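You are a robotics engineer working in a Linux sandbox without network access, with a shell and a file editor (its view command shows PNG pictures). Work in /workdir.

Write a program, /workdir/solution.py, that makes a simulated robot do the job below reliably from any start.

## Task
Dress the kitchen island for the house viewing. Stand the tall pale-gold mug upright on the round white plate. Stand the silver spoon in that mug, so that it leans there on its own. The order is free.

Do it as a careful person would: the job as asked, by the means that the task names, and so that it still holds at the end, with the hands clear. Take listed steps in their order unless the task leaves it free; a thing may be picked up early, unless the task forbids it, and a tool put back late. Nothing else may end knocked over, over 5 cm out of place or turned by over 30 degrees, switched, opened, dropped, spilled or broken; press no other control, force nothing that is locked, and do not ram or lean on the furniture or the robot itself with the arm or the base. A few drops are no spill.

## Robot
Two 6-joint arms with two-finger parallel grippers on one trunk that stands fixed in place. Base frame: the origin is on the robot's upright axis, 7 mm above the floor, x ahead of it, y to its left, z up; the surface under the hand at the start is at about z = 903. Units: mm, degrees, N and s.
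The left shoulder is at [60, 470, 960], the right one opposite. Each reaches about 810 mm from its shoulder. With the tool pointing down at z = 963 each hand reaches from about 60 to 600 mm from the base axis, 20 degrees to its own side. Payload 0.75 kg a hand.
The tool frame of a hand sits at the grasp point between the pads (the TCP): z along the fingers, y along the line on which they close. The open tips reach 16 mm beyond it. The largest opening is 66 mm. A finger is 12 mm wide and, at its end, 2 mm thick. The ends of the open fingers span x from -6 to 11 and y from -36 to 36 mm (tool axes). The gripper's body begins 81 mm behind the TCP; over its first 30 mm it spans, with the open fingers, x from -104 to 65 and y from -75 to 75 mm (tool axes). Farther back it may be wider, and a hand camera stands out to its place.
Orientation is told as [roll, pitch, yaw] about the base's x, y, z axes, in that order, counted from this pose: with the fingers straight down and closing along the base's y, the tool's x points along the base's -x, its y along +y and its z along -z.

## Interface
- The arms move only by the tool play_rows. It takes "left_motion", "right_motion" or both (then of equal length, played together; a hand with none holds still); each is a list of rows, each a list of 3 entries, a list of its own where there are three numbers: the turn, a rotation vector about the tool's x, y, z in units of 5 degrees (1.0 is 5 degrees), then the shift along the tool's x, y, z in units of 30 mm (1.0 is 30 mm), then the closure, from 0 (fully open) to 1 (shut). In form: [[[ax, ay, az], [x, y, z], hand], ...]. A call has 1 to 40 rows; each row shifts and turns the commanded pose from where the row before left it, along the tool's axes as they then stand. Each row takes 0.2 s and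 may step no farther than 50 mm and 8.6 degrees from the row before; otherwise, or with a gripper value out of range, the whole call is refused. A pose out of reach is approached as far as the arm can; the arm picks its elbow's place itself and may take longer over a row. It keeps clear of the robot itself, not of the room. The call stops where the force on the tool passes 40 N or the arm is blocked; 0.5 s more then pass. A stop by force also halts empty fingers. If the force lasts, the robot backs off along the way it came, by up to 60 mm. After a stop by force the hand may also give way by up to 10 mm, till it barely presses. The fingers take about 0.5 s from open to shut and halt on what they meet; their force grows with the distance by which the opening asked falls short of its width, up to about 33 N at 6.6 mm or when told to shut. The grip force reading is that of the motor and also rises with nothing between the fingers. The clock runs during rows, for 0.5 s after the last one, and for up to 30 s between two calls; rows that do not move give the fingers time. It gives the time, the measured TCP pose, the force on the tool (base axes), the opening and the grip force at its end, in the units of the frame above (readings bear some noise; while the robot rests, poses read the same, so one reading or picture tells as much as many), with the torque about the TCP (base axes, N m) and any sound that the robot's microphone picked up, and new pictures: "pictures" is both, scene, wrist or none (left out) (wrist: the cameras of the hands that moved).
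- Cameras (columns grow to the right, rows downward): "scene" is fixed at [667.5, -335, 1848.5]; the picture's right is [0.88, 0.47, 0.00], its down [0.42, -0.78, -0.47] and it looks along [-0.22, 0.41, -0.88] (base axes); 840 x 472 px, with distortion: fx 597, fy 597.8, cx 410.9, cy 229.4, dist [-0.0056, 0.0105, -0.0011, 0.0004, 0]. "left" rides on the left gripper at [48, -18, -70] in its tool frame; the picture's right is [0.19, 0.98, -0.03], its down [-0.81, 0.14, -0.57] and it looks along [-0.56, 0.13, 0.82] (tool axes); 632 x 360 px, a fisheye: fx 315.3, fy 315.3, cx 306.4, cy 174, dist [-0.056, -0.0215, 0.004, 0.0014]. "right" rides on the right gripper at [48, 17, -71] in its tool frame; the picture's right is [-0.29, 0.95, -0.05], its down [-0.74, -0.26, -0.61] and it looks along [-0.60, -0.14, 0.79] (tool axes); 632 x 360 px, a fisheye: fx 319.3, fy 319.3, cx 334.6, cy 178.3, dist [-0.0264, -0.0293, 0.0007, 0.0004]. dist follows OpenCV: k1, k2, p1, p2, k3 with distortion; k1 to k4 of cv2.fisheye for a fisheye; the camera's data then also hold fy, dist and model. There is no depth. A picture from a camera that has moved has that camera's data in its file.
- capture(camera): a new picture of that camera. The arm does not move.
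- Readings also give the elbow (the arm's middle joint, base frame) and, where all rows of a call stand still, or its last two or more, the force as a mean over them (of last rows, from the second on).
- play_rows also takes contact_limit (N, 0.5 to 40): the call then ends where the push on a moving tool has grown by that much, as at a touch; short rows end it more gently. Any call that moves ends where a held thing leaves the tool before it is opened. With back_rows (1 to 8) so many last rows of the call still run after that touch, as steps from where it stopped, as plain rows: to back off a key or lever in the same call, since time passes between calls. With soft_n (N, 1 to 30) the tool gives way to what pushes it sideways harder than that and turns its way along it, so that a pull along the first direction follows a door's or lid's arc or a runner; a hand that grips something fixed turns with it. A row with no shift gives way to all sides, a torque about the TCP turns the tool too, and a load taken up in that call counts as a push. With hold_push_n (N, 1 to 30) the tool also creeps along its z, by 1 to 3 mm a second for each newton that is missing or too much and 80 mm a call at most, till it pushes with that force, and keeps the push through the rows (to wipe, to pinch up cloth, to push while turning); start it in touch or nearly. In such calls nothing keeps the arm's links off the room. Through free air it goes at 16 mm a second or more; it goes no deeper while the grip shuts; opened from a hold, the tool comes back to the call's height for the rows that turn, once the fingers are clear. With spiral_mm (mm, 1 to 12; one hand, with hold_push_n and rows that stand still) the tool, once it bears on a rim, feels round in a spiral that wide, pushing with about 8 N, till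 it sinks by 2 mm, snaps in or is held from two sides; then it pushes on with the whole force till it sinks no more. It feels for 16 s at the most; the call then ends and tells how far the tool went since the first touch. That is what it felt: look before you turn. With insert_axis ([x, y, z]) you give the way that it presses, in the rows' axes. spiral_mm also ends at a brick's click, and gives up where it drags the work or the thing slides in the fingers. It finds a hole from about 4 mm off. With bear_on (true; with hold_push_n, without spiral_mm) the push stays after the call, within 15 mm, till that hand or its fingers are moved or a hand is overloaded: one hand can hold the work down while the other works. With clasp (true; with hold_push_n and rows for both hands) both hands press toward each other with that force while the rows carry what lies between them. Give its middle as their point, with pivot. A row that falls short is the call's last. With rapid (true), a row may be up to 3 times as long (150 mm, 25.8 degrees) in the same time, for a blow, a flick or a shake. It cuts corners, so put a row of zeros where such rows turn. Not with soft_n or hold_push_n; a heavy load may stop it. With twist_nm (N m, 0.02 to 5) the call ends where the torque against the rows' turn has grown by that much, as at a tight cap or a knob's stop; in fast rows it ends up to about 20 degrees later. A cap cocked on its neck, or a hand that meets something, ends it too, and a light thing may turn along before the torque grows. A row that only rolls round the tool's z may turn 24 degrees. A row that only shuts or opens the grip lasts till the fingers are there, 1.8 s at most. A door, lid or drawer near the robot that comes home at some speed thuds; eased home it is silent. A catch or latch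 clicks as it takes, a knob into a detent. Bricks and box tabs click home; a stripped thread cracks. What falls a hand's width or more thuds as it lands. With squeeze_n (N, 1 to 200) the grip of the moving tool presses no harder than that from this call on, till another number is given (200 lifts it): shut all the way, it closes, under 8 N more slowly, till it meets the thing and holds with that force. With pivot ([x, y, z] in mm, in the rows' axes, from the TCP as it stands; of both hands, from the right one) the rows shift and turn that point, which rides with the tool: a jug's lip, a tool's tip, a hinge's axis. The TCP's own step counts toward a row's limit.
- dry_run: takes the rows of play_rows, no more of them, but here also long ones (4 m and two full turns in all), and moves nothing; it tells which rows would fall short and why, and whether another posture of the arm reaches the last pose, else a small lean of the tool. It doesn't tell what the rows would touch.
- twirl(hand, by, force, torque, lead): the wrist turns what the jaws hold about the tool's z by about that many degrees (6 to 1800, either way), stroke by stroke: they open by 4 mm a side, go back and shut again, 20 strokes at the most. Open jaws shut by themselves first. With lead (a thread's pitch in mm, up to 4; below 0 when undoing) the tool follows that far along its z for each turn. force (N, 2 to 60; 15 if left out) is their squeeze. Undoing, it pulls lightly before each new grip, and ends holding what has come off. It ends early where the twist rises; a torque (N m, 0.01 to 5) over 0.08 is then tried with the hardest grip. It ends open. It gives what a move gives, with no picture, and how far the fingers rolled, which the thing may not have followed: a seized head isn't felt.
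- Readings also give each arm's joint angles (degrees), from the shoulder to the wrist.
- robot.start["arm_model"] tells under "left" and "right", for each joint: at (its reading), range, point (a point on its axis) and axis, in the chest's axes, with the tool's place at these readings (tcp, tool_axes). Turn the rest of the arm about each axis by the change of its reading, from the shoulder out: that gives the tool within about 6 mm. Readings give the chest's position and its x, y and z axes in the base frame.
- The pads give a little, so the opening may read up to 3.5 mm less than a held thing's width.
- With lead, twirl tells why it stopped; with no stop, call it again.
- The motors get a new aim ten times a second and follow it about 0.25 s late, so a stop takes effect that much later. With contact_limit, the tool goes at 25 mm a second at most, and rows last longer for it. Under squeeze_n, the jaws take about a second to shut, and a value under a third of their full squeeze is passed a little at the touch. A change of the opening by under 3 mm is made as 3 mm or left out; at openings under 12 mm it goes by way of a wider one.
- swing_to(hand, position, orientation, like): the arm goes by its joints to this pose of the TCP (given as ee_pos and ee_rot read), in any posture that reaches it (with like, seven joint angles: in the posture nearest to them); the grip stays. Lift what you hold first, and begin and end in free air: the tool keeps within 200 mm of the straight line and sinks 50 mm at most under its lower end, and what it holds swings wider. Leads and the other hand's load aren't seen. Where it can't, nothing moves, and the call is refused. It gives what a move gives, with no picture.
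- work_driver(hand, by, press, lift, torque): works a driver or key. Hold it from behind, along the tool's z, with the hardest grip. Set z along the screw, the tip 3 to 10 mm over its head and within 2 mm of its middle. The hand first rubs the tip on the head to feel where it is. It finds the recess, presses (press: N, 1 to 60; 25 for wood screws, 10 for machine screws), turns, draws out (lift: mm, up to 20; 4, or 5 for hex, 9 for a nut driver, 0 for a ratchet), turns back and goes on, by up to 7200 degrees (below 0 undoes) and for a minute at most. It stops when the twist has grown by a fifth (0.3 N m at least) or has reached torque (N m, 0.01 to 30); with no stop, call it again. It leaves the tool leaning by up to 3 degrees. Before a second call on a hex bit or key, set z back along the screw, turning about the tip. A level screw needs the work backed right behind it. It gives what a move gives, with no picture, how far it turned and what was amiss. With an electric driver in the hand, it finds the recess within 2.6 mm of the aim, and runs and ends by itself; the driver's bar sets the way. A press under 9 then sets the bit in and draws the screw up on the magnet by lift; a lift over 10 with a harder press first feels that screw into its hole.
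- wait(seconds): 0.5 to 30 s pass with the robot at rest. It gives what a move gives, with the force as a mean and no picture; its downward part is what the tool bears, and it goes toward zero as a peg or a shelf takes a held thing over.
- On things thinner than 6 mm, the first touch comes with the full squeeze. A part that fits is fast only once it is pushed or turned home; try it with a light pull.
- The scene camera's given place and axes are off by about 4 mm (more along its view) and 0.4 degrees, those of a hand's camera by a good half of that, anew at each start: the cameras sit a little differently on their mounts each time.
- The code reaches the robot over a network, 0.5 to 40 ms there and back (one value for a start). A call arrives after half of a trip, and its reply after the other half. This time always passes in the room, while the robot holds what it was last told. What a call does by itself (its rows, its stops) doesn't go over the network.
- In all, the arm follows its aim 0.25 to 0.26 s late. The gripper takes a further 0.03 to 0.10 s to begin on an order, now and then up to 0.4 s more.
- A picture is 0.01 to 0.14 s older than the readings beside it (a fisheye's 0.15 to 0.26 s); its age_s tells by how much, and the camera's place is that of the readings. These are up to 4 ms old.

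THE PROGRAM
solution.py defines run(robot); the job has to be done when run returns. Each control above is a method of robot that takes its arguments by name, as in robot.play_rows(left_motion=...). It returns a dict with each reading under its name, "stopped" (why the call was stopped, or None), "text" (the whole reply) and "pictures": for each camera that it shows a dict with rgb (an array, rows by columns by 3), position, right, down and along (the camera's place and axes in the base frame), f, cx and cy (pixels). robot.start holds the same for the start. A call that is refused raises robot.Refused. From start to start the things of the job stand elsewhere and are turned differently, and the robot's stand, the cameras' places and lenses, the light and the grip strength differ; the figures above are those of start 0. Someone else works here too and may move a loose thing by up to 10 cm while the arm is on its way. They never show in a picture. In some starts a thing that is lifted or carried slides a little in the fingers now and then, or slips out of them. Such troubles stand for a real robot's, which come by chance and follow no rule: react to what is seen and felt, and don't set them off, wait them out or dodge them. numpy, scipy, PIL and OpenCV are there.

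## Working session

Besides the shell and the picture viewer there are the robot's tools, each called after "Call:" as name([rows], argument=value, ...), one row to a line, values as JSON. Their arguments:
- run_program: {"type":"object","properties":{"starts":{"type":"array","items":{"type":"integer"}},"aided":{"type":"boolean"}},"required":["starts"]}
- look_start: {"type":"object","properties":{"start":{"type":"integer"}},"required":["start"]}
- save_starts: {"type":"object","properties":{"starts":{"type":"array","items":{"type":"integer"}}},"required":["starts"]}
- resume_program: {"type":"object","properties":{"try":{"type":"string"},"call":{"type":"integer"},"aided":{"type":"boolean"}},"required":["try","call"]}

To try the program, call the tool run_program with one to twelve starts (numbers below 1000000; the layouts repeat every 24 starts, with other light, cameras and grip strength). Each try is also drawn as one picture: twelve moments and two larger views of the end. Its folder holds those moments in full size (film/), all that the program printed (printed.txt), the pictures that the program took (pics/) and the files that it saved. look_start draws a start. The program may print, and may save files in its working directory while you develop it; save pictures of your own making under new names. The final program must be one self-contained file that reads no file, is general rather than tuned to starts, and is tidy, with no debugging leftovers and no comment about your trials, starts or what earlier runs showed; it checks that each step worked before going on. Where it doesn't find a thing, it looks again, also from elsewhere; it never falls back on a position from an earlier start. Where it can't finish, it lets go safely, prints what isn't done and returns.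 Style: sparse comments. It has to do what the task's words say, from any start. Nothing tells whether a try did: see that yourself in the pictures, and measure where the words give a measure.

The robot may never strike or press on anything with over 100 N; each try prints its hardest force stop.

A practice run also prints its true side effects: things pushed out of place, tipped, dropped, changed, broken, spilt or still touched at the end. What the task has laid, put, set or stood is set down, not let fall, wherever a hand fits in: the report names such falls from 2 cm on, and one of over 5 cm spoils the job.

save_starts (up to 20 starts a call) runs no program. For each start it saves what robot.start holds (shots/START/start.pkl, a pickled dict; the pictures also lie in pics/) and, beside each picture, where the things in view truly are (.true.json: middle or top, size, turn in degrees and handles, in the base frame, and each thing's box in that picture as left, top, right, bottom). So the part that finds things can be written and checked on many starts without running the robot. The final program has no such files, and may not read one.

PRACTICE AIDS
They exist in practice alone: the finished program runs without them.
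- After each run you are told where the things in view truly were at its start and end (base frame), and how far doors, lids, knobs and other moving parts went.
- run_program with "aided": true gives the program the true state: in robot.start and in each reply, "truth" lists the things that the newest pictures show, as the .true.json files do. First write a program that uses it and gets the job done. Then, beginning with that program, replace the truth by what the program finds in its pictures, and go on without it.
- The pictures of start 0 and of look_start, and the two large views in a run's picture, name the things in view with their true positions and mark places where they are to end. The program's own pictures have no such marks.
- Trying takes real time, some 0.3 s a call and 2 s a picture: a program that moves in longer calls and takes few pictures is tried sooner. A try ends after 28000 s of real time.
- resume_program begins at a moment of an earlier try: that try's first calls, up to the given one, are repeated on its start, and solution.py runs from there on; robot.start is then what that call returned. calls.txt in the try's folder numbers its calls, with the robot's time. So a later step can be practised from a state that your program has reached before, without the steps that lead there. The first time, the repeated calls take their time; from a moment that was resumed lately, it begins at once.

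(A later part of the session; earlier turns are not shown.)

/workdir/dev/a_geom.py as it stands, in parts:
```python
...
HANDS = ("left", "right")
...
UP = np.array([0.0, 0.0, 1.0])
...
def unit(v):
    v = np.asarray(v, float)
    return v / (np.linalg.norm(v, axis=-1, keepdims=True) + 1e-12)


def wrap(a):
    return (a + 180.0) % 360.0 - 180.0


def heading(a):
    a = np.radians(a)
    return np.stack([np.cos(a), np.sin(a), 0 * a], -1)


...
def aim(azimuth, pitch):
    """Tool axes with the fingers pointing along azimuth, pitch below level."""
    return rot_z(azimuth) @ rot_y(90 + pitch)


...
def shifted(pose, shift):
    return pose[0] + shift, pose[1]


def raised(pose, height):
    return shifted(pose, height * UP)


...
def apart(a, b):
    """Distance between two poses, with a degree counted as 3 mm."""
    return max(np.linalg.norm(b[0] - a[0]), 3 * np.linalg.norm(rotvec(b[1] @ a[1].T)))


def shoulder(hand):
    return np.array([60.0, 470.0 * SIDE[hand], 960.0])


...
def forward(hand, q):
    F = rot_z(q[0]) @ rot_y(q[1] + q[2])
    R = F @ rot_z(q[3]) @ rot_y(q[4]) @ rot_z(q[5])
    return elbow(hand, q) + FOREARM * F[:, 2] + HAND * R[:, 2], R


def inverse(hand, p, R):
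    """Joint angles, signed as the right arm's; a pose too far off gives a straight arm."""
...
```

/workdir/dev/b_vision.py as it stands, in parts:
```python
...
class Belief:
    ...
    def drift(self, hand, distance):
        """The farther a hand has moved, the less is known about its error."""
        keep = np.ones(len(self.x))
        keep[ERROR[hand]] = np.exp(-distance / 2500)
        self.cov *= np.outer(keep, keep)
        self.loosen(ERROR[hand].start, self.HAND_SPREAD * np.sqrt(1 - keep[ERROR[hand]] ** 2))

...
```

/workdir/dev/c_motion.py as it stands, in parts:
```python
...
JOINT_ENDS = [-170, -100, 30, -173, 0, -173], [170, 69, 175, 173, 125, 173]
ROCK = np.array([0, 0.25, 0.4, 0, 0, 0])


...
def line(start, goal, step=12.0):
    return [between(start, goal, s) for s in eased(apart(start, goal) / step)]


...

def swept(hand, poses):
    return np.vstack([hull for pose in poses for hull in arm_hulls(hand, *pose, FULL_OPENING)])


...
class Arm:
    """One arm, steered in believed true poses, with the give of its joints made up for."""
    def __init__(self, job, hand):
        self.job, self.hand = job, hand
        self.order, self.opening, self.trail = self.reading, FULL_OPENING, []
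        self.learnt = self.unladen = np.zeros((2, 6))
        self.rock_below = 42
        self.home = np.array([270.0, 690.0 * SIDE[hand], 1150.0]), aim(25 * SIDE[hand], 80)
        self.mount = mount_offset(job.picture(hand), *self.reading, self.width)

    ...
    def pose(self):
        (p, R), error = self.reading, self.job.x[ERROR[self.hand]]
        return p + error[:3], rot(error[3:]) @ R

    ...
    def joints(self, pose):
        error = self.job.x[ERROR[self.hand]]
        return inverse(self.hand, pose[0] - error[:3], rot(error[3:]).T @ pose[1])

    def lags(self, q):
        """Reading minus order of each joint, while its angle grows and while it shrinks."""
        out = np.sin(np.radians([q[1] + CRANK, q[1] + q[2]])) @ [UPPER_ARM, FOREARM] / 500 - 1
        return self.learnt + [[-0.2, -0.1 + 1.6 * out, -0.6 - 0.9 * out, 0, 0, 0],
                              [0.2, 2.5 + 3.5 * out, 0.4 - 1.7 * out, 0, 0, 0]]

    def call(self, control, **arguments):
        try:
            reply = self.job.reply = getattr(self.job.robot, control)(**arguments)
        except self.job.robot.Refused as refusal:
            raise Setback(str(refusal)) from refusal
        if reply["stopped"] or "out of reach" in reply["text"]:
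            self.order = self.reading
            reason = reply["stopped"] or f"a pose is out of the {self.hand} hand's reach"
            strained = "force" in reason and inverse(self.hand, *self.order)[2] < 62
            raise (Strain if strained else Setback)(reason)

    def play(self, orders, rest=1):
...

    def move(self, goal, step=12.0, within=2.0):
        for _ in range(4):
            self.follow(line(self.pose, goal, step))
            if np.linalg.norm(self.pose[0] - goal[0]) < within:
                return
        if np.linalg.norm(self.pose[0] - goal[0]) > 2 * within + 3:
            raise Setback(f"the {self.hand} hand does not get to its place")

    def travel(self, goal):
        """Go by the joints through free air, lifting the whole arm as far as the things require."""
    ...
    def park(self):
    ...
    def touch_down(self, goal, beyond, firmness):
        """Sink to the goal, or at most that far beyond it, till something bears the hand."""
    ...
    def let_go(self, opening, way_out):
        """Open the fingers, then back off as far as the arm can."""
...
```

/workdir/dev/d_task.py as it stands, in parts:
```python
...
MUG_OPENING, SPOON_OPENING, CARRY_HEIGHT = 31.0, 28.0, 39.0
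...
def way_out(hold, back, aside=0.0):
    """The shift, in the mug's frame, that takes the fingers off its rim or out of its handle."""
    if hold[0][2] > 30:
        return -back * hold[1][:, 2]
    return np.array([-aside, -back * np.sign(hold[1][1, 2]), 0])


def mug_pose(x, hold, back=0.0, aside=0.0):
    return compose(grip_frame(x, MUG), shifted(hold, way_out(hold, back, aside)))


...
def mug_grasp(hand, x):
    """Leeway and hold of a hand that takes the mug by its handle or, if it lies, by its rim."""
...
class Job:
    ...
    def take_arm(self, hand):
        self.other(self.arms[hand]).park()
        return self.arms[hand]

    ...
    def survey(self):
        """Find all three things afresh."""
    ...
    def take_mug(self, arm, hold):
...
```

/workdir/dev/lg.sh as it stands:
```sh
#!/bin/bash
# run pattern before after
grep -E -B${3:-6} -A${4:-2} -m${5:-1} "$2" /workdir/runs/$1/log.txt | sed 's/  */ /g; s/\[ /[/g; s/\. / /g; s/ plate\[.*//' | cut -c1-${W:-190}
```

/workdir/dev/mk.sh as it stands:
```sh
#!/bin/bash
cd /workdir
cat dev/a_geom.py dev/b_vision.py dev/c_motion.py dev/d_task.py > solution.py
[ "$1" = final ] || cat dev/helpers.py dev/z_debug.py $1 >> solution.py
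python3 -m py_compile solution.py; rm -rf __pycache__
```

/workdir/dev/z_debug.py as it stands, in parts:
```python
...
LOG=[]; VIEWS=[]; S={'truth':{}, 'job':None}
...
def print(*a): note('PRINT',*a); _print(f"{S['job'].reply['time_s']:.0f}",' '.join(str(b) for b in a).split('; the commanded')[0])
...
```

Call:
run_program(starts=[21], aided=true)

```text
start 21: the program ran to its end; ended at 180 s after 30 calls; force stops 2, the hardest at 40 N; side effects: none; picture: runs/036_start21/film.png
truly, at the start (base frame, mm): latte mug middle [480.0, 66.0, 978.0], turned 92.0 degrees; side plate top [662.0, -141.0, 910.0], turned -171.0 degrees; spoon middle [494.0, -320.0, 913.0], turned 92.0 degrees; side plate middle [662.0, -141.0, 914.0], turned -171.0 degrees
truly, at the end (base frame, mm): latte mug middle [480.0, 66.0, 978.0], turned 92.0 degrees; side plate top [662.0, -141.0, 910.0], turned -171.0 degrees; spoon middle [494.0, -320.0, 913.0], turned 92.0 degrees; side plate middle [662.0, -141.0, 914.0], turned -171.0 degrees
29 left 38 14 2 [ 0.8 -4.   5.4] 42 0
47 left 70 18 3 [-1.7 -0.5 -2.6] 42 0
58 left 38 11 2 [ 2.4  0.7 -8.2] 42 0
79 left 70 21 3 [-0.6  1.9  5.3] 49 1
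102 right 38 13 2 [ 1.   1.3 -3.8] 42 1
130 right 70 28 4 [-1.4  9.1 10.5] 48 2
152 right 38 21 3 [-2.8 -2.9 25.6] 48 2
180 right 70 28 4 [ 1.1  4.3 -0.8] 48 2
t 180.1 calls 30 views 0
```

```bash
cd /workdir && sed -i 's/self.rock_below = 42/self.rock_below = 44/' dev/c_motion.py && dev/mk.sh && cat > dev/sm.sh <<'E'
#!/bin/bash
# summary of runs
for r in $(ls -d /workdir/runs/$1); do echo -n "$(basename $r): "; grep -E "== [mds][ort]|STOPPED|PRINT|grip|touch" $r/log.txt | sed -E 's/^\[ *([0-9]+)[^]]*\] //; s/== move_mug (.).*/| M\1/; s/== stand_spoon (.).*/| S\1/; s/== drag ([0-9]+) (.).*/| D\1\2/; s/STOPPED.*at ([0-9]+) N.*/STOP\1/; s/STOPPED (.{60}).*/STOP \1/; s/touch None (-?[0-9]+).*/h\1/; s/grip [a-z]+ 0 ([0-9.]+).*/w\1/; s/grip [a-z]+ [0-9.]+ .*mug\[[^]]*\] y[-0-9]+ t([0-9]+).*/t\1/; s/grip [a-z]+ .*/o/; s/PRINT (.{0,50}).*/<\1>/' | tr '\n' ' '; echo; done
E
chmod +x dev/sm.sh; dev/sm.sh '035*'
```

```text
035_start21: | D1l h5 w9.4 t85 | Ml t85 w5.6 h6 t0 | Ml t0 w9.6 h0 t0 | Mr t0 w10.0 STOP40 STOP40 STOP40 STOP40 STOP40 STOP40 STOP49 STOP51 STOP50 t11 <Setback: the right hand does not get to its place> | Mr t0 w9.8 h13 t4 | Mr t0 w9.8 h-1 t0 | Sr h4 w8.5 t2 <Done.> 
```

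Call:
resume_program(try="021_start3", call=41, aided=true)

```text
start 3: the program ran to its end; ended at 1460 s after 340 calls; force stops 21, the hardest at 40 N; side effects: none; picture: runs/037_start3/film.png
truly, at the start (base frame, mm): latte mug middle [469.0, 123.0, 987.0], turned 89.0 degrees; side plate top [543.0, -58.0, 916.0], turned 179.0 degrees; spoon middle [464.0, -265.0, 919.0], turned 89.0 degrees; gold mug top [469.0, 105.0, 917.0], turned 89.0 degrees; side plate middle [543.0, -58.0, 920.0], turned 179.0 degrees
truly, at the end (base frame, mm): latte mug middle [564.0, -52.0, 993.0], turned 25.0 degrees; side plate top [543.0, -58.0, 916.0], turned 179.0 degrees; spoon middle [464.0, -265.0, 919.0], turned 89.0 degrees; gold mug top [548.0, -59.0, 923.0], turned 25.0 degrees
416 Setback: a pose is out of the right hand's reach
485 Setback: the mug is not where it was
555 Setback: the mug is not where it was
624 Setback: the mug is not where it was
693 Setback: a pose is out of the right hand's reach
761 Setback: the mug is not where it was
832 Setback: the mug is not where it was
896 Setback: the mug is not where it was
963 Setback: a pose is out of the right hand's reach
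1031 Setback: the mug is not where it was
1098 Setback: a pose is out of the right hand's reach
1165 Setback: the mug is not where it was
1274 Setback: stopped in row 3 (right hand): the force on the tool passed its limit at 40 N (the readings are from after the stop)
1404 Setback: stopped in row 7 (left hand): the force on the tool passed its limit at 40 N (the readings are from after the stop)
1460 Not done: the spoon is not seen in the mug
t 1459.7 calls 340 views 75
```

```bash
cd /workdir && dev/sm.sh '037*'; grep -E "== [mds][ort]|state" runs/037_start3/log.txt | sed 's/  */ /g; s/\[ /[/g; s/\. / /g' | cut -c1-100 | head -14;  W=200 dev/lg.sh 037_start3 "PRINT" 12 0
```

```text
037_start3: | Ml t85 w4.7 h-5 t39 | Ml t85 w6.2 h-0 t0 | Mr t0 <Setback: a pose is out of the right hand's reach> | Mr t0 <Setback: the mug is not where it was> | Mr t0 <Setback: the mug is not where it was> | Mr t0 <Setback: the mug is not where it was> | Mr t0 <Setback: a pose is out of the right hand's reach> | Mr t0 <Setback: the mug is not where it was> | Mr t0 <Setback: the mug is not where it was> | Mr t0 <Setback: the mug is not where it was> | Mr t0 <Setback: a pose is out of the right hand's reach> | Mr t0 <Setback: the mug is not where it was> | Mr t0 <Setback: a pose is out of the right hand's reach> | Mr t0 <Setback: the mug is not where it was> | Mr t0 w9.8 STOP40 STOP40 STOP40 STOP40 t3 <Setback: stopped in row 3 (right hand): the force > | Ml t0 w10.1 STOP40 STOP40 STOP40 STOP40 STOP40 STOP40 STOP40 STOP40 STOP40 STOP40 STOP40 STOP40 STOP40 STOP40 STOP40 STOP40 STOP40 t2 <Setback: stopped in row 7 (left hand): the force o> <Not done: the spoon is not seen in the mug> 
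[175.0 #6] state lies True in False off 205.0
[175.0 #6] == move_mug left [441.5 108.5 -102.2 100.2 0 ]
[272.3 #46] state lies True in False off 250.8
[272.3 #46] == move_mug left [406.5 38.5 -10.2 100.5 0 ]
[374.1 #87] state lies True in False off 165.9
[385.9 #88] == move_mug right [540.2 -62.9 -83 101 6.5]
[444.3 #101] state lies True in False off 165.9
[456.2 #102] == move_mug right [540.5 -62.8 -76 100.9 6.5]
[513.8 #116] state lies True in False off 165.7
[525.9 #117] == move_mug right [540.8 -62.7 -76.7 100.8 6.5]
[581.9 #131] state lies True in False off 165.6
[594.1 #132] == move_mug right [541.2 -62.5 -78.9 100.7 6.5]
[651.2 #146] state lies True in False off 165.5
[663.4 #147] == move_mug right [541.3 -62.5 -74.6 100.7 6.5]
[374.1 #87] leaning 0.19
[374.1 #87] fit spoon 0.5 OK [476.5 -197.2 85.8 93.1 -0 -0.2 1.9] tab 904.1 err [11.4 4.4 -3.2 -4.4] hand 
[374.1 #87] state lies True in False off 165.9
[385.9 #88] follow left 38 [270 690 1150.] miss [-2.8 2.1 -2.2] [-0.7 -0.4 0.3] F [0.8 -1 2.9] w 65.9 q [50 -14 89 -4 96 23]
[385.9 #88] == move_mug right [540.2 -62.9 -83 101 6.5]
[398.4 #90] follow right 56 [267.5 -31 1005.7] miss [6.1 -0.4 7.1] [0.1 -1.5 -0.3] F [-0.1 -6.6 2.6] w 66.0 q [86 18 99 -76 71 114]
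[406.4 #91] follow left 36 [264.6 141.4 1213.5] miss [-5.1 -2.6 -2.6] [0.8 -0.1 -0.3] F [-5.1 11.5 -12 ] w 65.9 q [-62 -8 74 7 84 -13]
[406.4 #92] view 18 right expect mug[426 39 987] y-10 t0 z910 spoon[464 -265 919] y89 t0 z910
[406.4 #92] fit mug 0.62 OK [408.2 36.4 -32 100.9 0 0 0 ] tab 904.7 err [1 -5.9 -22 0.9] hand [-6.1 5.8 -1.6 -2 0.3 2 ]
[406.4 #93] TEXT right hand out of reach, approached as far as the arm can: row 15 (row 15: joint 4, 6 at its end (1 is at the shoulder); short by 5.0 mm and 2.0 degrees)
[411.6 #94] grip right 66.0 66.0 0.0 mug[426 39 987] y-10 t0 z910 spoon[464 -265 919] y89 t0 z910
[416.5 #95] follow right 21 [321.3 -147.5 1012.1] miss [3 1.6 0.4] [-0.7 -1.5 0 ] F [11.6 11.9 -3.4] w 66.0 q [50 -12 140 -172 19 172]
[416.5 #95] PRINT Setback: a pose is out of the right hand's reach
```

View /workdir/runs/037_start3/film.png

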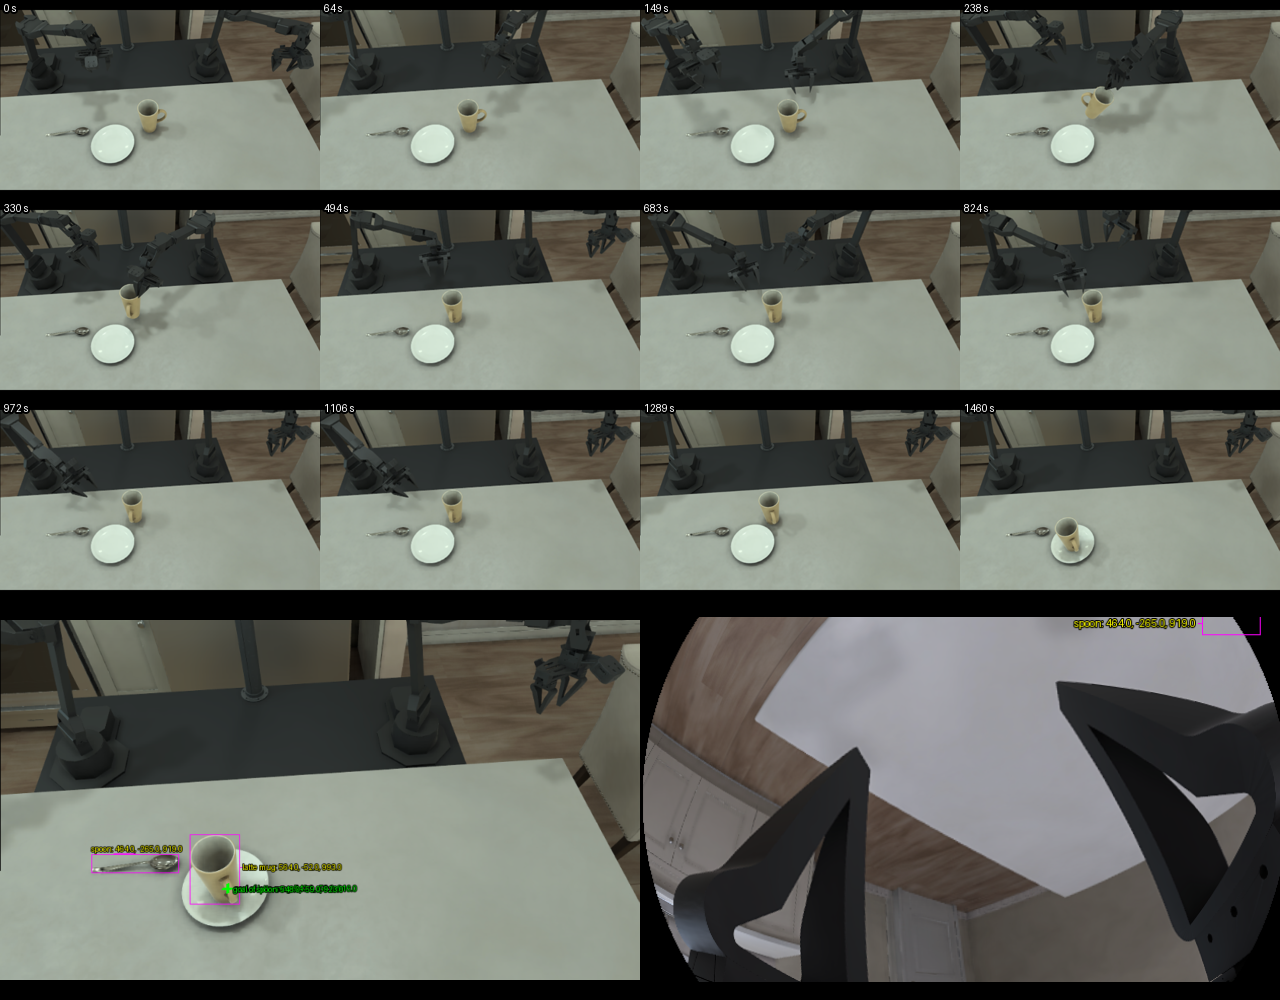

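```bash
cd /workdir && F() { sed 's/  */ /g; s/\[ /[/g; s/\. / /g; s/ spoon\[.*//; s/ point.*//' | cut -c1-${W:-210}; }; grep -E "held|sight 0|sight [sl r]" runs/037_start3/log.txt | head -15 | F; echo; grep -B9 -m1 " touch" runs/037_start3/log.txt | awk 'NR%3==0' | F; echo; awk '/^\[13[3-9]|^\[140/' runs/037_start3/log.txt | grep -E "follow|STOP|grip|==" | sed 's/STOPPED.*row \([0-9]*\).*/STOP \1/' | F | head -34
```

```text
[238.0 #32] sight scene 0.13
[238.0 #32] sight right 0.17
[238.0 #32] held mug [441.8 109.3 -102.3 99.9 37.4 0.2 -0.1] true [427.3 64.5 -103 100 944 26 0 ] hold [-72.6 -41.3 53.9] [-0 0 -0.]
[327.5 #68] sight scene 0.81
[327.5 #68] sight right 0.83
[327.5 #68] held mug [408.4 42.7 -4.1 101 34.5 -15.4 -6.6] true [415 42.7 -2 100 911 17 0 ] hold [-48.4 27.9 74.4] [5.6 16 -7.3]
[330.1 #71] sight scene 0.77
[330.1 #71] sight right 0.85
[330.1 #71] held mug [407.4 31.3 -10.5 101 39.9 -1.6 -0.3] true [408.3 36.6 -11 100 946 2 0 ] hold [-47.6 35.6 75 ] [0.5 0.9 0.8]
[1338.2 #309] sight scene 0.89
[1338.2 #309] sight right 0.92
[1338.2 #309] held mug [534.5 -52.8 28.3 100.3 30.6 -2.1 2.2] true [534.1 -47.6 27 100 936 3 0 ] hold [0.4 5.5 14.3] [-2.1 2.4 7.5]

[242.7 #35] follow left 3 [401.9 115.9 1068.4] miss [-0.3 0.1 -1.7] [0.1 0.2 0.4] F [2.2 -1.1 3.9] w 3.6 q [-38 12 76 -23 71 66] mug[425 45 1016] y-101 t27 z919
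[246.6 #38] follow left 3 [401.9 115.9 1056.4] miss [-0 0.2 -3.4] [0.1 0.3 0.4] F [2.6 -0.4 3 ] w 3.6 q [-38 12 79 -23 69 67] mug[426 46 1002] y-101 t27 z905
[250.5 #41] follow left 3 [401.9 115.9 1044.4] miss [0.4 -1.8 4.8] [-1 0.1 0.4] F [8 -2.6 16.4] w 3.6 q [-38 12 80 -24 67 68] mug[427 44 999] y-101 t27 z902

[1331.6 #304] follow left 10 [487.1 48.7 1047 ] miss [0.6 -1.2 -17.8] [1.1 0.7 -0.6] F [0.9 -2.4 -14.3] w 10.4 q [-33 23 85 -70 42 91] mug[436 35 1003] y7 t3 z922
[1333.3 #305] follow left 5 [487.1 48.7 1047 ] miss [0.4 -0.6 -1.5] [0.5 -0.1 0 ] F [2.2 -1.5 -13.3] w 10.4 q [-33 22 85 -70 42 90] mug[435 36 1020] y7 t3 z938
[1335.6 #306] follow left 8 [542.8 17.7 1047.3] miss [-1.1 1.3 0.4] [-0.2 0.3 -0.2] F [-15 11.3 -2.7] w 10.4 q [-35 30 72 -62 33 76] mug[492 0 1020] y17 t3 z939
[1338.2 #307] follow left 9 [598.1 -12.7 1047 ] miss [-0.6 -0.5 -0.1] [-0.2 0.1 -0.1] F [-23.6 17.4 -6.6] w 10.4 q [-38 41 52 -40 27 49] mug[551 -39 1017] y27 t3 z936
[1338.2 #310] STOP 4
[1340.0 #311] STOP 22
[1355.9 #313] follow left 4 [599.3 -13.7 1055.3] miss [2.3 -3 -12.1] [0.1 0.8 0.4] F [28.8 -21.9 -14.3] w 10.4 q [-40 41 55 -29 19 33] mug[561 -49 1013] y35 t1 z935
[1355.9 #314] STOP 5
[1357.2 #315] STOP 12
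[1360.1 #316] STOP 7
[1362.0 #317] STOP 4
[1363.2 #318] STOP 4
[1364.4 #319] STOP 8
[1366.4 #320] STOP 8
[1368.4 #321] STOP 14
[1371.6 #322] STOP 14
[1374.7 #323] STOP 6
[1376.3 #324] STOP 9
[1378.5 #325] STOP 9
[1380.8 #326] STOP 6
[1382.3 #327] STOP 8
[1384.4 #328] STOP 13
[1389.2 #329] grip left 31.0 31.3 0.1 mug[560 -48 995] y31 t2 z915
[1404.2 #331] follow left 21 [523.4 63.6 1036.3] miss [-1.6 -6.5 4.7] [-1.5 -0.1 0.3] F [13.7 -10.8 -4.9] w 31.4 q [-39 19 93 -88 11 92] mug[564 -52 993] y25 t0 z916
[1404.2 #331] == survey
```

```bash
cd /workdir && grep -n -E " 13(35|38|40)\." runs/037_start3/calls.txt | tr '\n' ';'; cat > dev/x8.py <<'E'
def _run(robot):
    j=Job(robot); S['job']=j; arm=j.arms['left']; arm.opening=0; q0=inverse('left',*arm.reading)
    for d2,d3 in [(0,0),(-1,-.3),(-2,-.6),(-3,-.9),(-4,-1.2),(-5,-1.5),(-6,-1.8),(-7,-2.1),(-6,-1.7),(-5,-1.3),(-4,-.9),(-3,-.5),(-2,-.1),(-1,.3),(0,.7),(-3,.7),(-3,2),(-3,0),(-6,0),(-7,0)]:
        s=''
        try: arm.play([forward('left',q0+[0,d2,d3,0,0,0])])
        except Setback as e: s='STOP'
        q=inverse('left',*arm.reading); F=np.array(j.reply['left_wrist_force'])
        print(d2,d3,'q %.2f %.2f'%tuple((q-q0)[1:3]),'lag %.2f %.2f'%tuple((q-q0)[1:3]-[d2,d3]),'F %.0f %.0f'%(F@heading(q[0]),F[2]),s)
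E
dev/mk.sh dev/x8.py
```

```text
347:347 1335.6 s play_rows;348:348 1338.2 s play_rows;349:349 1338.2 s capture;350:350 1338.2 s capture;351:351 1340.0 s play_rows;
```

Call:
resume_program(try="037_start3", call=350, aided=true)

```text
start 3: the program ran to its end; ended at 1365 s after 22 calls; force stops 1, the hardest at 40 N; side effects: gold mug tipped; picture: runs/038_start3/film.png
truly, at the start (base frame, mm): latte mug middle [469.0, 123.0, 987.0], turned 89.0 degrees; side plate top [543.0, -58.0, 916.0], turned 179.0 degrees; spoon middle [464.0, -265.0, 919.0], turned 89.0 degrees; gold mug top [469.0, 105.0, 917.0], turned 89.0 degrees; side plate middle [543.0, -58.0, 920.0], turned 179.0 degrees
truly, at the end (base frame, mm): latte mug middle [329.0, 105.0, 939.0], turned -166.0 degrees; side plate top [543.0, -58.0, 916.0], turned 179.0 degrees; spoon middle [464.0, -265.0, 919.0], turned 89.0 degrees; gold mug top [364.0, 42.0, 940.0], turned -166.0 degrees; side plate middle [543.0, -58.0, 920.0], turned 179.0 degrees
1347 0 0 q 0.00 0.00 lag 0.00 0.00 F -25 -2 
1348 -1 -0.3 q 0.03 -0.50 lag 1.03 -0.20 F -9 -2 
1349 -2 -0.6 q -0.04 -0.67 lag 1.96 -0.07 F -5 -6 
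1350 -3 -0.9 q -0.30 -1.25 lag 2.70 -0.35 F 12 -4 
1351 -4 -1.2 q -1.54 -1.35 lag 2.46 -0.15 F 15 -2 
1352 -5 -1.5 q -2.24 -2.04 lag 2.76 -0.54 F 0 -8 
1352 -6 -1.8 q -3.40 -1.92 lag 2.60 -0.12 F 2 -7 
1353 -7 -2.1 q -4.41 -2.16 lag 2.59 -0.06 F 1 -7 
1354 -6 -1.7 q -4.45 -2.09 lag 1.55 -0.39 F 10 1 
1355 -5 -1.3 q -4.44 -2.16 lag 0.56 -0.86 F 9 5 
1356 -4 -0.9 q -3.94 -1.94 lag 0.06 -1.04 F -1 3 
1357 -3 -0.5 q -2.98 -1.11 lag 0.02 -0.61 F -6 1 
1358 -2 -0.1 q -1.81 -1.06 lag 0.19 -0.96 F -5 3 
1359 -1 0.3 q -0.97 -0.54 lag 0.03 -0.84 F -3 3 
1360 0 0.7 q 0.09 -0.40 lag 0.09 -1.10 F -2 3 
1361 -3 0.7 q -0.40 -0.26 lag 2.60 -0.96 F 17 -4 
1362 -3 2 q -0.49 1.23 lag 2.51 -0.77 F 22 -1 
1363 -3 0 q -0.55 -0.06 lag 2.45 -0.06 F 0 -7 
1364 -6 0 q -3.55 -0.25 lag 2.45 -0.25 F 13 -1 
1365 -7 0 q -4.30 -0.22 lag 2.70 -0.22 F -1 -8 
t 1364.6 calls 22 views 0
```

```bash
cd /workdir && python3 - <<'E'
import sys; sys.path.insert(0,'dev'); from ed import sub
sub('c',("""        if min(a[2], b[2]) < limit and step[1] * step[2] < 0:""","""        if b[2] < limit and unit(step[1:3]).prod() < -0.15:"""),
("""            bounds = self.lags(goal)
            lag, q = np.clip(lag - 12 * wrap(goal - q), *bounds), goal
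""","""            bounds, step = self.lags(goal), wrap(goal - q)
            if goal[2] < self.rock_below:
                step[1:3] = np.sign(step[1:3].sum())
            lag, q = np.clip(lag - 12 * step, *bounds), goal
"""))
E
cat > dev/x9.py <<'E'
def _run(robot):
    j=Job(robot); S['job']=j; j.survey(); hand='left'; arm=j.take_arm(hand)
    hold=mug_grasp(hand,j.x)[1]
    arm.travel(mug_pose(j.x,hold,100,25)); j.take_mug(arm,hold); s=arm.pose
    arm.move(raised(s,70),6,5); q=inverse(hand,*arm.pose); R=aim(q[0],22); z=arm.pose[0][2]
    def at(q3):
        return min(((np.r_[(shoulder(hand)+r*heading(q[0]))[:2],z],R) for r in range(600,800)),key=lambda p: abs(inverse(hand,*p)[2]-q3))
    arm.rock_below=60
    for q3 in (53,45):
        c=at(q3); out=[]
        for dr,dz in ((0,0),(-10,0),(0,12),(0,0),(-8,10),(5,-5),(5,10),(-40,0)):
            g=shifted(c,dr*heading(q[0])+dz*UP); n=S['n']; k=sum('STOPPED' in l for l in LOG); t=j.reply['time_s']; f=''
            try: arm.move(g,12,5)
            except Setback as e: f='FAIL'
            F=np.array(j.reply[hand+'_wrist_force'])
            out.append(f"c{S['n']-n}s{sum('STOPPED' in l for l in LOG)-k}e{np.linalg.norm(arm.pose[0]-g[0]):.0f}F{F@heading(q[0]):.0f}{f}")
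        print(q3,*out,arm.learnt[:,1:3].ravel())
    arm.move(raised(s,40),12,5); arm.touch_down(s,14,6.5); arm.let_go(MUG_OPENING, arm.pose[1] @ hold[1].T @ way_out(hold, 110))
E
dev/mk.sh dev/x9.py
```

```text
(no output)
```

Call:
run_program(starts=[3,21], aided=true)

```text
start 3: the program ran to its end; ended at 167 s after 77 calls; force stops 45, the hardest at 40 N; side effects: gold mug is still touched; picture: runs/039_start3/film.png
truly, at the start (base frame, mm): latte mug middle [469.0, 123.0, 987.0], turned 89.0 degrees; side plate top [543.0, -58.0, 916.0], turned 179.0 degrees; spoon middle [464.0, -265.0, 919.0], turned 89.0 degrees; gold mug top [469.0, 105.0, 917.0], turned 89.0 degrees; side plate middle [543.0, -58.0, 920.0], turned 179.0 degrees
truly, at the end (base frame, mm): latte mug middle [475.0, -144.0, 1046.0], turned 35.0 degrees; side plate top [543.0, -58.0, 916.0], turned 179.0 degrees; spoon middle [464.0, -265.0, 919.0], turned 89.0 degrees; side plate middle [543.0, -58.0, 920.0], turned 179.0 degrees
119 53 c9s3e2F5FAIL c3s3e13F3FAIL c3s3e10F1FAIL c3s3e12F-26FAIL c3s3e20F3FAIL c3s3e26F-0FAIL c3s3e18F-5FAIL c3s3e56F-11FAIL [1.6 0.9 2.7 0.8]
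161 45 c3s3e44F11FAIL c3s0e2F-1 c3s3e3F-14FAIL c1s0e1F5 c3s3e14F8FAIL c3s3e5F9FAIL c3s3e13F10FAIL c3s3e44F10FAIL [-0.3  0.1  1.8  0.4]
CRASH Strain('stopped in row 7 (left hand): the force on the tool passed its limit at 40 N (the readings are from after the stop); the commanded pose is now the measured one') [('steer', 'self.play(orders)'), ('play', 'self.call("play_rows", **{self.hand + "_motion": rows[first:first + 40'), ('call', 'raise (Strain if strained else Setback)(reason)')]
t 167.1 calls 77 views 6

start 21: the program ran to its end; ended at 145 s after 74 calls; force stops 45, the hardest at 40 N; side effects: gold mug is still touched; picture: runs/039_start21/film.png
truly, at the start (base frame, mm): latte mug middle [480.0, 66.0, 978.0], turned 92.0 degrees; side plate top [662.0, -141.0, 910.0], turned -171.0 degrees; spoon middle [494.0, -320.0, 913.0], turned 92.0 degrees; side plate middle [662.0, -141.0, 914.0], turned -171.0 degrees
truly, at the end (base frame, mm): latte mug middle [413.0, -177.0, 1065.0], turned 32.0 degrees; side plate top [662.0, -141.0, 910.0], turned -171.0 degrees; spoon middle [494.0, -320.0, 913.0], turned 92.0 degrees; gold mug top [408.0, -164.0, 998.0], turned 32.0 degrees; side plate middle [662.0, -141.0, 914.0], turned -171.0 degrees
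96 53 c5s0e2F27 c3s3e14F9FAIL c4s3e5F1FAIL c1s0e3F26 c3s3e16F-1FAIL c3s3e7F-10FAIL c3s3e11F-8FAIL c3s3e42F-2FAIL [1.7 0.3 3.  0.5]
142 45 c3s3e15F-5FAIL c3s3e8F-5FAIL c3s3e13F-12FAIL c4s3e18F-10FAIL c3s3e4F6FAIL c3s3e20F-2FAIL c3s3e10F-8FAIL c3s3e43F-9FAIL [1.7 0.3 3.  0.5]
CRASH Strain('stopped in row 3 (left hand): the force on the tool passed its limit at 40 N (the readings are from after the stop); the commanded pose is now the measured one') [('steer', 'self.play(orders)'), ('play', 'self.call("play_rows", **{self.hand + "_motion": rows[first:first + 40'), ('call', 'raise (Strain if strained else Setback)(reason)')]
t 145.2 calls 74 views 6
```

```bash
cd /workdir && cat > dev/x9.py <<'E'
V={}
def rocked(path, limit):
    for a, b in zip(path, path[1:]):
        step = wrap(b - a)
        if V['rock'] and b[2] < limit and unit(step[1:3]).prod() < -0.15:
            n = int(abs(step[2]) / V['tooth'] + 1)
            for i in range(n):
                top = a + step * (i + 0.5) / n
                top[1:3] -= abs(step[1:3]) / n / 2
                yield top
                yield a + step * (i + 1) / n
        else:
            yield b
def steer(self, poses, learn):
    q = inverse(self.hand, *self.reading)
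    lag = wrap(q - inverse(self.hand, *self.order)); O=[q-lag]
    for goal in rocked([q] + [np.clip(self.joints(pose), *JOINT_ENDS) for pose in poses], self.rock_below):
        bounds, step = self.lags(goal), wrap(goal - q)
        slow=goal[2] < self.rock_below
        if slow and V['rock']:
            step[1:3] = np.sign(step[1:3].sum())
        lag = np.clip(lag - 12 * step, *bounds)
        for o in ([q-lag] if slow and V['rock'] and abs(q-lag-O[-1]).max()>.5 else [])+[goal-lag]:
            n=int(np.max(abs(o-O[-1])[1:3]/V['rate']))+1 if slow else 1
            O+=list(np.linspace(O[-1],o,n+1)[1:])
        q=goal
    self.play([forward(self.hand, np.clip(o, *JOINT_ENDS)) for o in O[1:]])
    if learn:
        miss = np.clip(wrap(inverse(self.hand, *self.reading) - q), -1.5, 1.5)
        self.learnt = np.clip(self.learnt + np.where(lag == bounds, 1.0, 0.5) * miss, -3, 3)
Arm.steer=steer
def _run(robot):
    V.update(rock=False,rate=[.5,.35],tooth=1.5)
    j=Job(robot); S['job']=j; j.survey(); hand='left'; arm=j.take_arm(hand)
    hold=mug_grasp(hand,j.x)[1]
    arm.travel(mug_pose(j.x,hold,100,25)); j.take_mug(arm,hold); s=arm.pose
    arm.move(raised(s,70),6,5); q=inverse(hand,*arm.pose); R=aim(q[0],22); z=arm.pose[0][2]
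    def at(q3):
        return min(((np.r_[(shoulder(hand)+r*heading(q[0]))[:2],z],R) for r in range(600,800)),key=lambda p: abs(inverse(hand,*p)[2]-q3))
    for q3 in (53,45):
      for rock in (False,True):
        V['rock']=rock; c=at(q3); out=[]; t=j.reply['time_s']
        for dr,dz in ((0,0),(-10,0),(0,12),(0,0),(-8,10),(5,-5),(-30,0)):
            arm.rock_below=60
            g=shifted(c,dr*heading(q[0])+dz*UP); k=sum('STOPPED' in l for l in LOG); f=''
            try: arm.move(g,12,5)
            except Setback as e: f='X'
            F=np.array(j.reply[hand+'_wrist_force'])
            out.append(f"s{sum('STOPPED' in l for l in LOG)-k}e{np.linalg.norm(arm.pose[0]-g[0]):.0f}F{F@heading(q[0]):.0f}{f}")
        print(q3,rock,*out,arm.learnt[:,1:3].ravel(),round(j.reply['time_s']-t))
    with suppress(Setback):
        arm.move(raised(s,40),12,5); arm.touch_down(s,14,6.5); arm.let_go(MUG_OPENING, arm.pose[1] @ hold[1].T @ way_out(hold, 110))
E
dev/mk.sh dev/x9.py
```

```text
(no output)
```

Call:
run_program(starts=[3,21], aided=true)

```text
start 3: the program ran to its end; ended at 952 s after 202 calls; force stops 53, the hardest at 40 N; side effects: gold mug tipped; picture: runs/040_start3/film.png
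truly, at the start (base frame, mm): latte mug middle [469.0, 123.0, 987.0], turned 89.0 degrees; side plate top [543.0, -58.0, 916.0], turned 179.0 degrees; spoon middle [464.0, -265.0, 919.0], turned 89.0 degrees; gold mug top [469.0, 105.0, 917.0], turned 89.0 degrees; side plate middle [543.0, -58.0, 920.0], turned 179.0 degrees
truly, at the end (base frame, mm): latte mug middle [538.0, -191.0, 939.0], turned -82.0 degrees; side plate top [549.0, -45.0, 916.0], turned -178.0 degrees; spoon middle [456.0, -282.0, 919.0], turned 100.0 degrees; gold mug top [467.0, -182.0, 940.0], turned -82.0 degrees; side plate middle [549.0, -45.0, 920.0], turned -178.0 degrees
176 53 False s0e19F-0X s3e20F11X s3e62F11X s3e51F11X s3e55F8X s3e41F8X s3e58F8X [-0.5  2.9  0.5  3. ] 99
234 53 True s3e53F11X s3e51F9X s3e63F8X s3e44F7X s3e60F9X s3e43F8X s3e58F15X [-0.5  2.9  0.5  3. ] 58
436 45 False s3e98F26X s5e71F7X s1e178F11X s0e151F30X s0e160F22X s1e151F-5X s2e2F-12 [-0.7 -0.2 -1.   0.3] 202
878 45 True s0e156F5X s0e68F-33X s0e155F30X s3e162F14X s0e152F26X s0e156F22X s0e2F-2 [-1.6  2.  -2.   1. ] 442
t 952.5 calls 202 views 7

start 21: the program ran to its end; ended at 330 s after 97 calls; force stops 38, the hardest at 40 N; side effects: gold mug is still touched; picture: runs/040_start21/film.png
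truly, at the start (base frame, mm): latte mug middle [480.0, 66.0, 978.0], turned 92.0 degrees; side plate top [662.0, -141.0, 910.0], turned -171.0 degrees; spoon middle [494.0, -320.0, 913.0], turned 92.0 degrees; side plate middle [662.0, -141.0, 914.0], turned -171.0 degrees
truly, at the end (base frame, mm): latte mug middle [415.0, -194.0, 1037.0], turned 29.0 degrees; side plate top [662.0, -141.0, 910.0], turned -171.0 degrees; spoon middle [494.0, -320.0, 913.0], turned 92.0 degrees; side plate middle [662.0, -141.0, 914.0], turned -171.0 degrees
87 53 False s0e1F-13 s0e4F35 s0e2F-33 s0e1F5 s0e2F30 s0e3F-33 s0e1F32 [0.3 1.3 1.  1.7] 38
228 53 True s0e3F-3 s1e1F0 s0e2F-17 s0e3F11 s0e5F-2 s0e2F5 s3e34F1X [-0.9  1.2  0.4  1.7] 141
269 45 False s0e3F-37 s3e21F-24X s0e4F22 s3e4F-6X s3e25F-18X s0e1F-28 s3e39F-21X [-0.3  0.5  1.4  0.2] 41
323 45 True s3e24F-12X s3e29F-9X s3e41F-8X s3e30F-9X s3e44F-4X s1e1F30 s3e36F0X [0.1 0.6 2.2 0.3] 54
t 330.3 calls 97 views 6
```

```bash
cd /workdir && F() { sed 's/  */ /g; s/\[ /[/g; s/\. / /g; s/ spoon\[.*//; s/ point.*//' | cut -c1-${W:-210}; }; grep -A14 -m1 "grip left 0" runs/040_start3/log.txt | sed 's/STOPPED.*row \([0-9]*\).*/STOP \1/' | F; echo;  grep -A200 -m1 "grip left 0" runs/040_start21/log.txt | sed 's/STOPPED.*row \([0-9]*\).*/STOP \1/' | F | sed -n '2,14p'
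```

```text
[71.7 #24] grip left 0 10.0 33.0 mug[517 113 987] y92 t0 z910
[76.1 #25] follow left 18 [475.3 173 1092.9] miss [0.2 -3.2 -13.5] [1.8 1 -0.6] F [1.2 -0.2 -13.7] w 10.1 q [-51 12 97 81 45 -93] mug[514 107 1040] y90 t3 z960
[77.6 #26] follow left 4 [475.3 173 1092.9] miss [-1 -1.8 0.2] [0.4 0.1 -0.4] F [1.4 -1.6 -13.3] w 10.1 q [-51 10 96 81 45 -93] mug[514 108 1055] y90 t1 z977
[104.0 #30] follow left 33 [497.6 -91.7 1093.1] miss [2.4 3.1 -7.9] [1.1 0.2 0.4] F [-16.2 16.8 -8 ] w 10.1 q [-50 49 30 -2 32 7] mug[496 -143 1060] y38 t2 z980
[105.8 #31] follow left 2 [497.6 -91.7 1093.1] miss [1.9 2.3 -9.7] [1 0.5 0 ] F [-5.3 6.4 -2.1] w 10.1 q [-50 49 31 -3 31 8] mug[495 -143 1058] y38 t2 z979
[108.1 #32] follow left 2 [497.6 -91.7 1093.1] miss [-0.5 0.4 -13.9] [1.1 1.1 -0.1] F [3.3 -2.4 2.3] w 10.1 q [-51 49 31 -3 32 8] mug[492 -145 1055] y38 t2 z975
[110.8 #33] follow left 2 [497.6 -91.7 1093.1] miss [-1.3 -0.1 -18.5] [1.4 1.6 -0.4] F [-0.4 -0.1 1.7] w 10.1 q [-51 49 31 -3 32 8] mug[491 -145 1050] y37 t2 z970
[110.8 #34] STOP 10
[113.2 #35] STOP 12
[116.1 #36] STOP 11
[122.6 #37] follow left 4 [497.6 -91.7 1105.1] miss [-3.3 4 -40 ] [3.1 5.2 0.1] F [-11.5 15.4 -6.8] w 10.1 q [-51 50 30 -3 36 6] mug[487 -141 1042] y38 t5 z960
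[125.7 #38] follow left 6 [497.6 -91.7 1105.1] miss [-1.3 2.2 -56.9] [5.1 4.9 -0.6] F [-12.4 15 -5 ] w 10.1 q [-51 52 29 -3 37 8] mug[489 -142 1023] y37 t7 z940
[125.7 #39] STOP 13
[128.8 #40] STOP 10
[131.2 #41] STOP 22

[47.4 #20] follow left 18 [469.7 115.4 1076.8] miss [0.7 -2.1 -8.2] [1.5 0.3 -0.5] F [0.3 0 -14.7] w 9.8 q [-58 15 93 77 54 -99] mug[479 66 1037] y91 t2 z961
[48.8 #21] follow left 3 [469.7 115.4 1076.8] miss [-0.4 0.1 0 ] [0.4 -0.1 -0.1] F [1.3 -0.5 -12.9] w 9.8 q [-58 14 93 77 54 -99] mug[478 67 1046] y91 t1 z971
[59.5 #23] follow left 33 [439.4 -139.5 1076.8] miss [0.7 0.4 -6.4] [1 -0.4 0 ] F [-17.3 25.3 -8.6] w 9.8 q [-58 38 55 -3 15 5] mug[403 -171 1045] y30 t4 z966
[61.6 #24] follow left 1 [439.4 -139.5 1076.8] miss [0.7 1.1 6.6] [-0.4 -0.7 0.2] F [13.5 -19 -5.8] w 9.8 q [-58 37 55 -4 15 5] mug[403 -171 1058] y31 t4 z979
[63.8 #25] follow left 1 [439.4 -139.5 1076.8] miss [0.6 0.5 -0.1] [-0.1 0.1 0.1] F [-6.6 11.6 -4.1] w 9.8 q [-58 37 55 -5 15 6] mug[402 -172 1052] y30 t3 z974
[66.5 #26] follow left 2 [434.2 -131.1 1076.8] miss [-0.1 -0.7 -3.9] [0.3 0.2 0 ] F [20.4 -28.7 -0.9] w 9.8 q [-58 35 60 -5 13 6] mug[396 -164 1048] y30 t3 z970
[71.8 #27] follow left 3 [439.4 -139.5 1088.8] miss [-1.8 0.4 0.2] [0.3 0 -0.2] F [-17.1 28.7 -11.4] w 9.6 q [-58 37 53 -4 18 5] mug[400 -170 1063] y28 t6 z982
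[74.2 #28] follow left 2 [439.4 -139.5 1076.8] miss [-0.3 -0.2 1.3] [-0.3 0.3 0 ] F [1.3 -5.6 4.5] w 9.6 q [-58 37 55 -5 15 5] mug[401 -171 1052] y29 t5 z972
[77.5 #29] follow left 2 [435.2 -132.8 1086.8] miss [-0.4 -0.4 1.6] [-0.6 -0.1 -0.1] F [16 -25.8 -3.4] w 9.6 q [-58 35 57 -5 15 6] mug[397 -164 1063] y29 t5 z983
[81.9 #30] follow left 3 [442.1 -143.8 1071.8] miss [0.3 1.7 -2.6] [0.4 -0.1 0.3] F [-18.1 27.1 -9.6] w 9.6 q [-58 38 54 -3 15 4] mug[405 -173 1043] y29 t6 z962
[87.2 #31] follow left 5 [423.6 -114.1 1076.8] miss [0.8 0.8 0.5] [0.7 0.2 0.4] F [16.7 -27.5 -2.2] w 9.6 q [-58 30 67 -4 11 5] mug[387 -144 1051] y29 t6 z970
[87.2 #31] PRINT 53 False s0e1F-13 s0e4F35 s0e2F-33 s0e1F5 s0e2F30 s0e3F-33 s0e1F32 [0.3 1.3 1 1.7] 38
[105.9 #34] follow left 4 [439.4 -139.5 1076.8] miss [2.1 0.3 -2.5] [0.6 -1.4 -0.3] F [-1.3 2.2 1.1] w 9.4 q [-57 37 55 -4 15 6] mug[404 -169 1046] y27 t9 z962
```

```bash
cd /workdir && python3 - <<'E'
import sys,re; sys.path.insert(0,'dev'); from ed import sub
s=open('dev/c_motion.py').read()
a=s.index('def rocked('); b=s.index('def swept(')
s=s[:a]+s[b:]
a=s.index('    def steer('); b=s.index('    def move(')
s=s[:a]+'''    def steer(self, poses, learn):
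        q = inverse(self.hand, *self.reading)
        orders = [inverse(self.hand, *self.order)]
        lag = wrap(q - orders[0])
        for pose in poses:
            goal = np.clip(self.joints(pose), *JOINT_ENDS)
            bounds = self.lags(goal)
            lag, q = np.clip(lag - 12 * wrap(goal - q), *bounds), goal
            step = wrap(np.clip(q - lag, *JOINT_ENDS) - orders[-1])
            parts = int(np.max(abs(step[1:3]) / CREEP)) + 1 if q[2] < STRAIGHT else 1
            orders.extend(orders[-1] + np.linspace(0, step, parts + 1)[1:])
        self.play([forward(self.hand, order) for order in orders[1:]])
        if learn:
            miss = np.clip(wrap(inverse(self.hand, *self.reading) - q), -1.5, 1.5)
            self.learnt = np.clip(self.learnt + np.where(lag == bounds, 1.0, 0.5) * miss, -3, 3)

    def follow(self, poses, learn=True):
        self.job.belief.drift(self.hand, apart(self.pose, poses[-1]))
        self.trail += poses
        for _ in range(2):
            with suppress(Strain):
                return self.steer(poses, learn)
            poses = poses[np.argmin([apart(self.pose, pose) for pose in poses]):]
            poses = line(self.pose, poses[0], 6) + poses[1:]
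        self.steer(poses, learn)

'''+s[b:]
s=s.replace("ROCK = np.array([0, 0.25, 0.4, 0, 0, 0])\n","# With the elbow straighter than this, shoulder and elbow get at most these steps a row.\nSTRAIGHT, CREEP = 62, np.array([0.5, 0.35])\n").replace("        self.rock_below = 44\n","").replace("[2] < 62","[2] < STRAIGHT + 5")
open('dev/c_motion.py','w').write(s)
E
cat > dev/x7.py <<'E'
def _run(robot):
    j=Job(robot); S['job']=j
    for hand in HANDS:
      arm=j.take_arm(hand); arm.park(); R=aim(0,25)
      def at(q3):
        return min(((np.r_[(shoulder(hand)+r*heading(0))[:2],1080],R) for r in range(600,800)),key=lambda p: abs(inverse(hand,*p)[2]-q3))
      arm.travel(at(70))
      for q3 in (48,43,38):
        c=at(q3); out=[]; t=j.reply['time_s']
        for dr,dz in ((0,0),(-10,0),(0,12),(0,0),(-40,0)):
            g=shifted(c,dr*heading(0)+dz*UP); k=sum('STOPPED' in l for l in LOG); f=''
            try: arm.move(g,8,5)
            except Setback as e: f='X'
            F=np.array(j.reply[hand+'_wrist_force'])
            out.append(f"s{sum('STOPPED' in l for l in LOG)-k}e{np.linalg.norm(arm.pose[0]-g[0]):.0f}F{F[0]:.0f}{f}")
        print(q3,*out,arm.learnt[:,1:3].ravel(),round(j.reply['time_s']-t))
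E
dev/mk.sh dev/x7.py;  F() { sed 's/  */ /g; s/\[ /[/g; s/\. / /g; s/ spoon\[.*//; s/ point.*//' | cut -c1-${W:-210}; }; grep -E "view|fit mug" runs/040_start3/log.txt | F | tail -10
```

```text
[23.4 #8] fit mug 0.82 OK [476 100.2 88 99.4 0 0 0 ] tab 918.7 err [7.3 -3.8 -1 -0.6] hand [1.8 -3.6 6.8 -3.9 2.6 -0.7]
[41.4 #11] view 2 right search mug[469 123 987] y89 t0 z910
[59.6 #15] view 3 left expect mug[517 112 987] y92 t0 z910
[59.6 #15] fit mug 0.74 OK [480.6 99 87.9 98.2 0 0 0 ] tab 924.6 err [-37 6 -4.1 -1.8] hand [-26.7 25.3 -1.6 -1.7 2.7 3 ]
[62.0 #17] view 4 left expect mug[517 112 987] y92 t0 z910
[62.0 #17] fit mug 0.82 OK [480.7 99.2 88.1 98.2 0 0 0 ] tab 924.3 err [-37 6.2 -3.9 -1.8] hand [-27 25.2 -0.2 -2.1 3.3 2.9]
[64.0 #19] view 5 left expect mug[517 112 987] y92 t0 z910
[64.0 #19] fit mug 0.79 OK [480.7 99.7 88.5 98.3 0 0 0 ] tab 924.0 err [-37 6.7 -3.5 -1.7] hand [-27.3 24.8 1.4 -2.2 3.8 2.8]
[67.8 #22] view 6 left take_mug mug[517 112 987] y92 t0 z910
[67.8 #22] fit mug 0.73 OK [480.7 99.7 88.7 98.3 0 0 0 ] tab 923.9 err [-36.9 6.7 -3.3 -1.7] hand [-27.3 24.9 1.6 -2.3 4 2.7]
```

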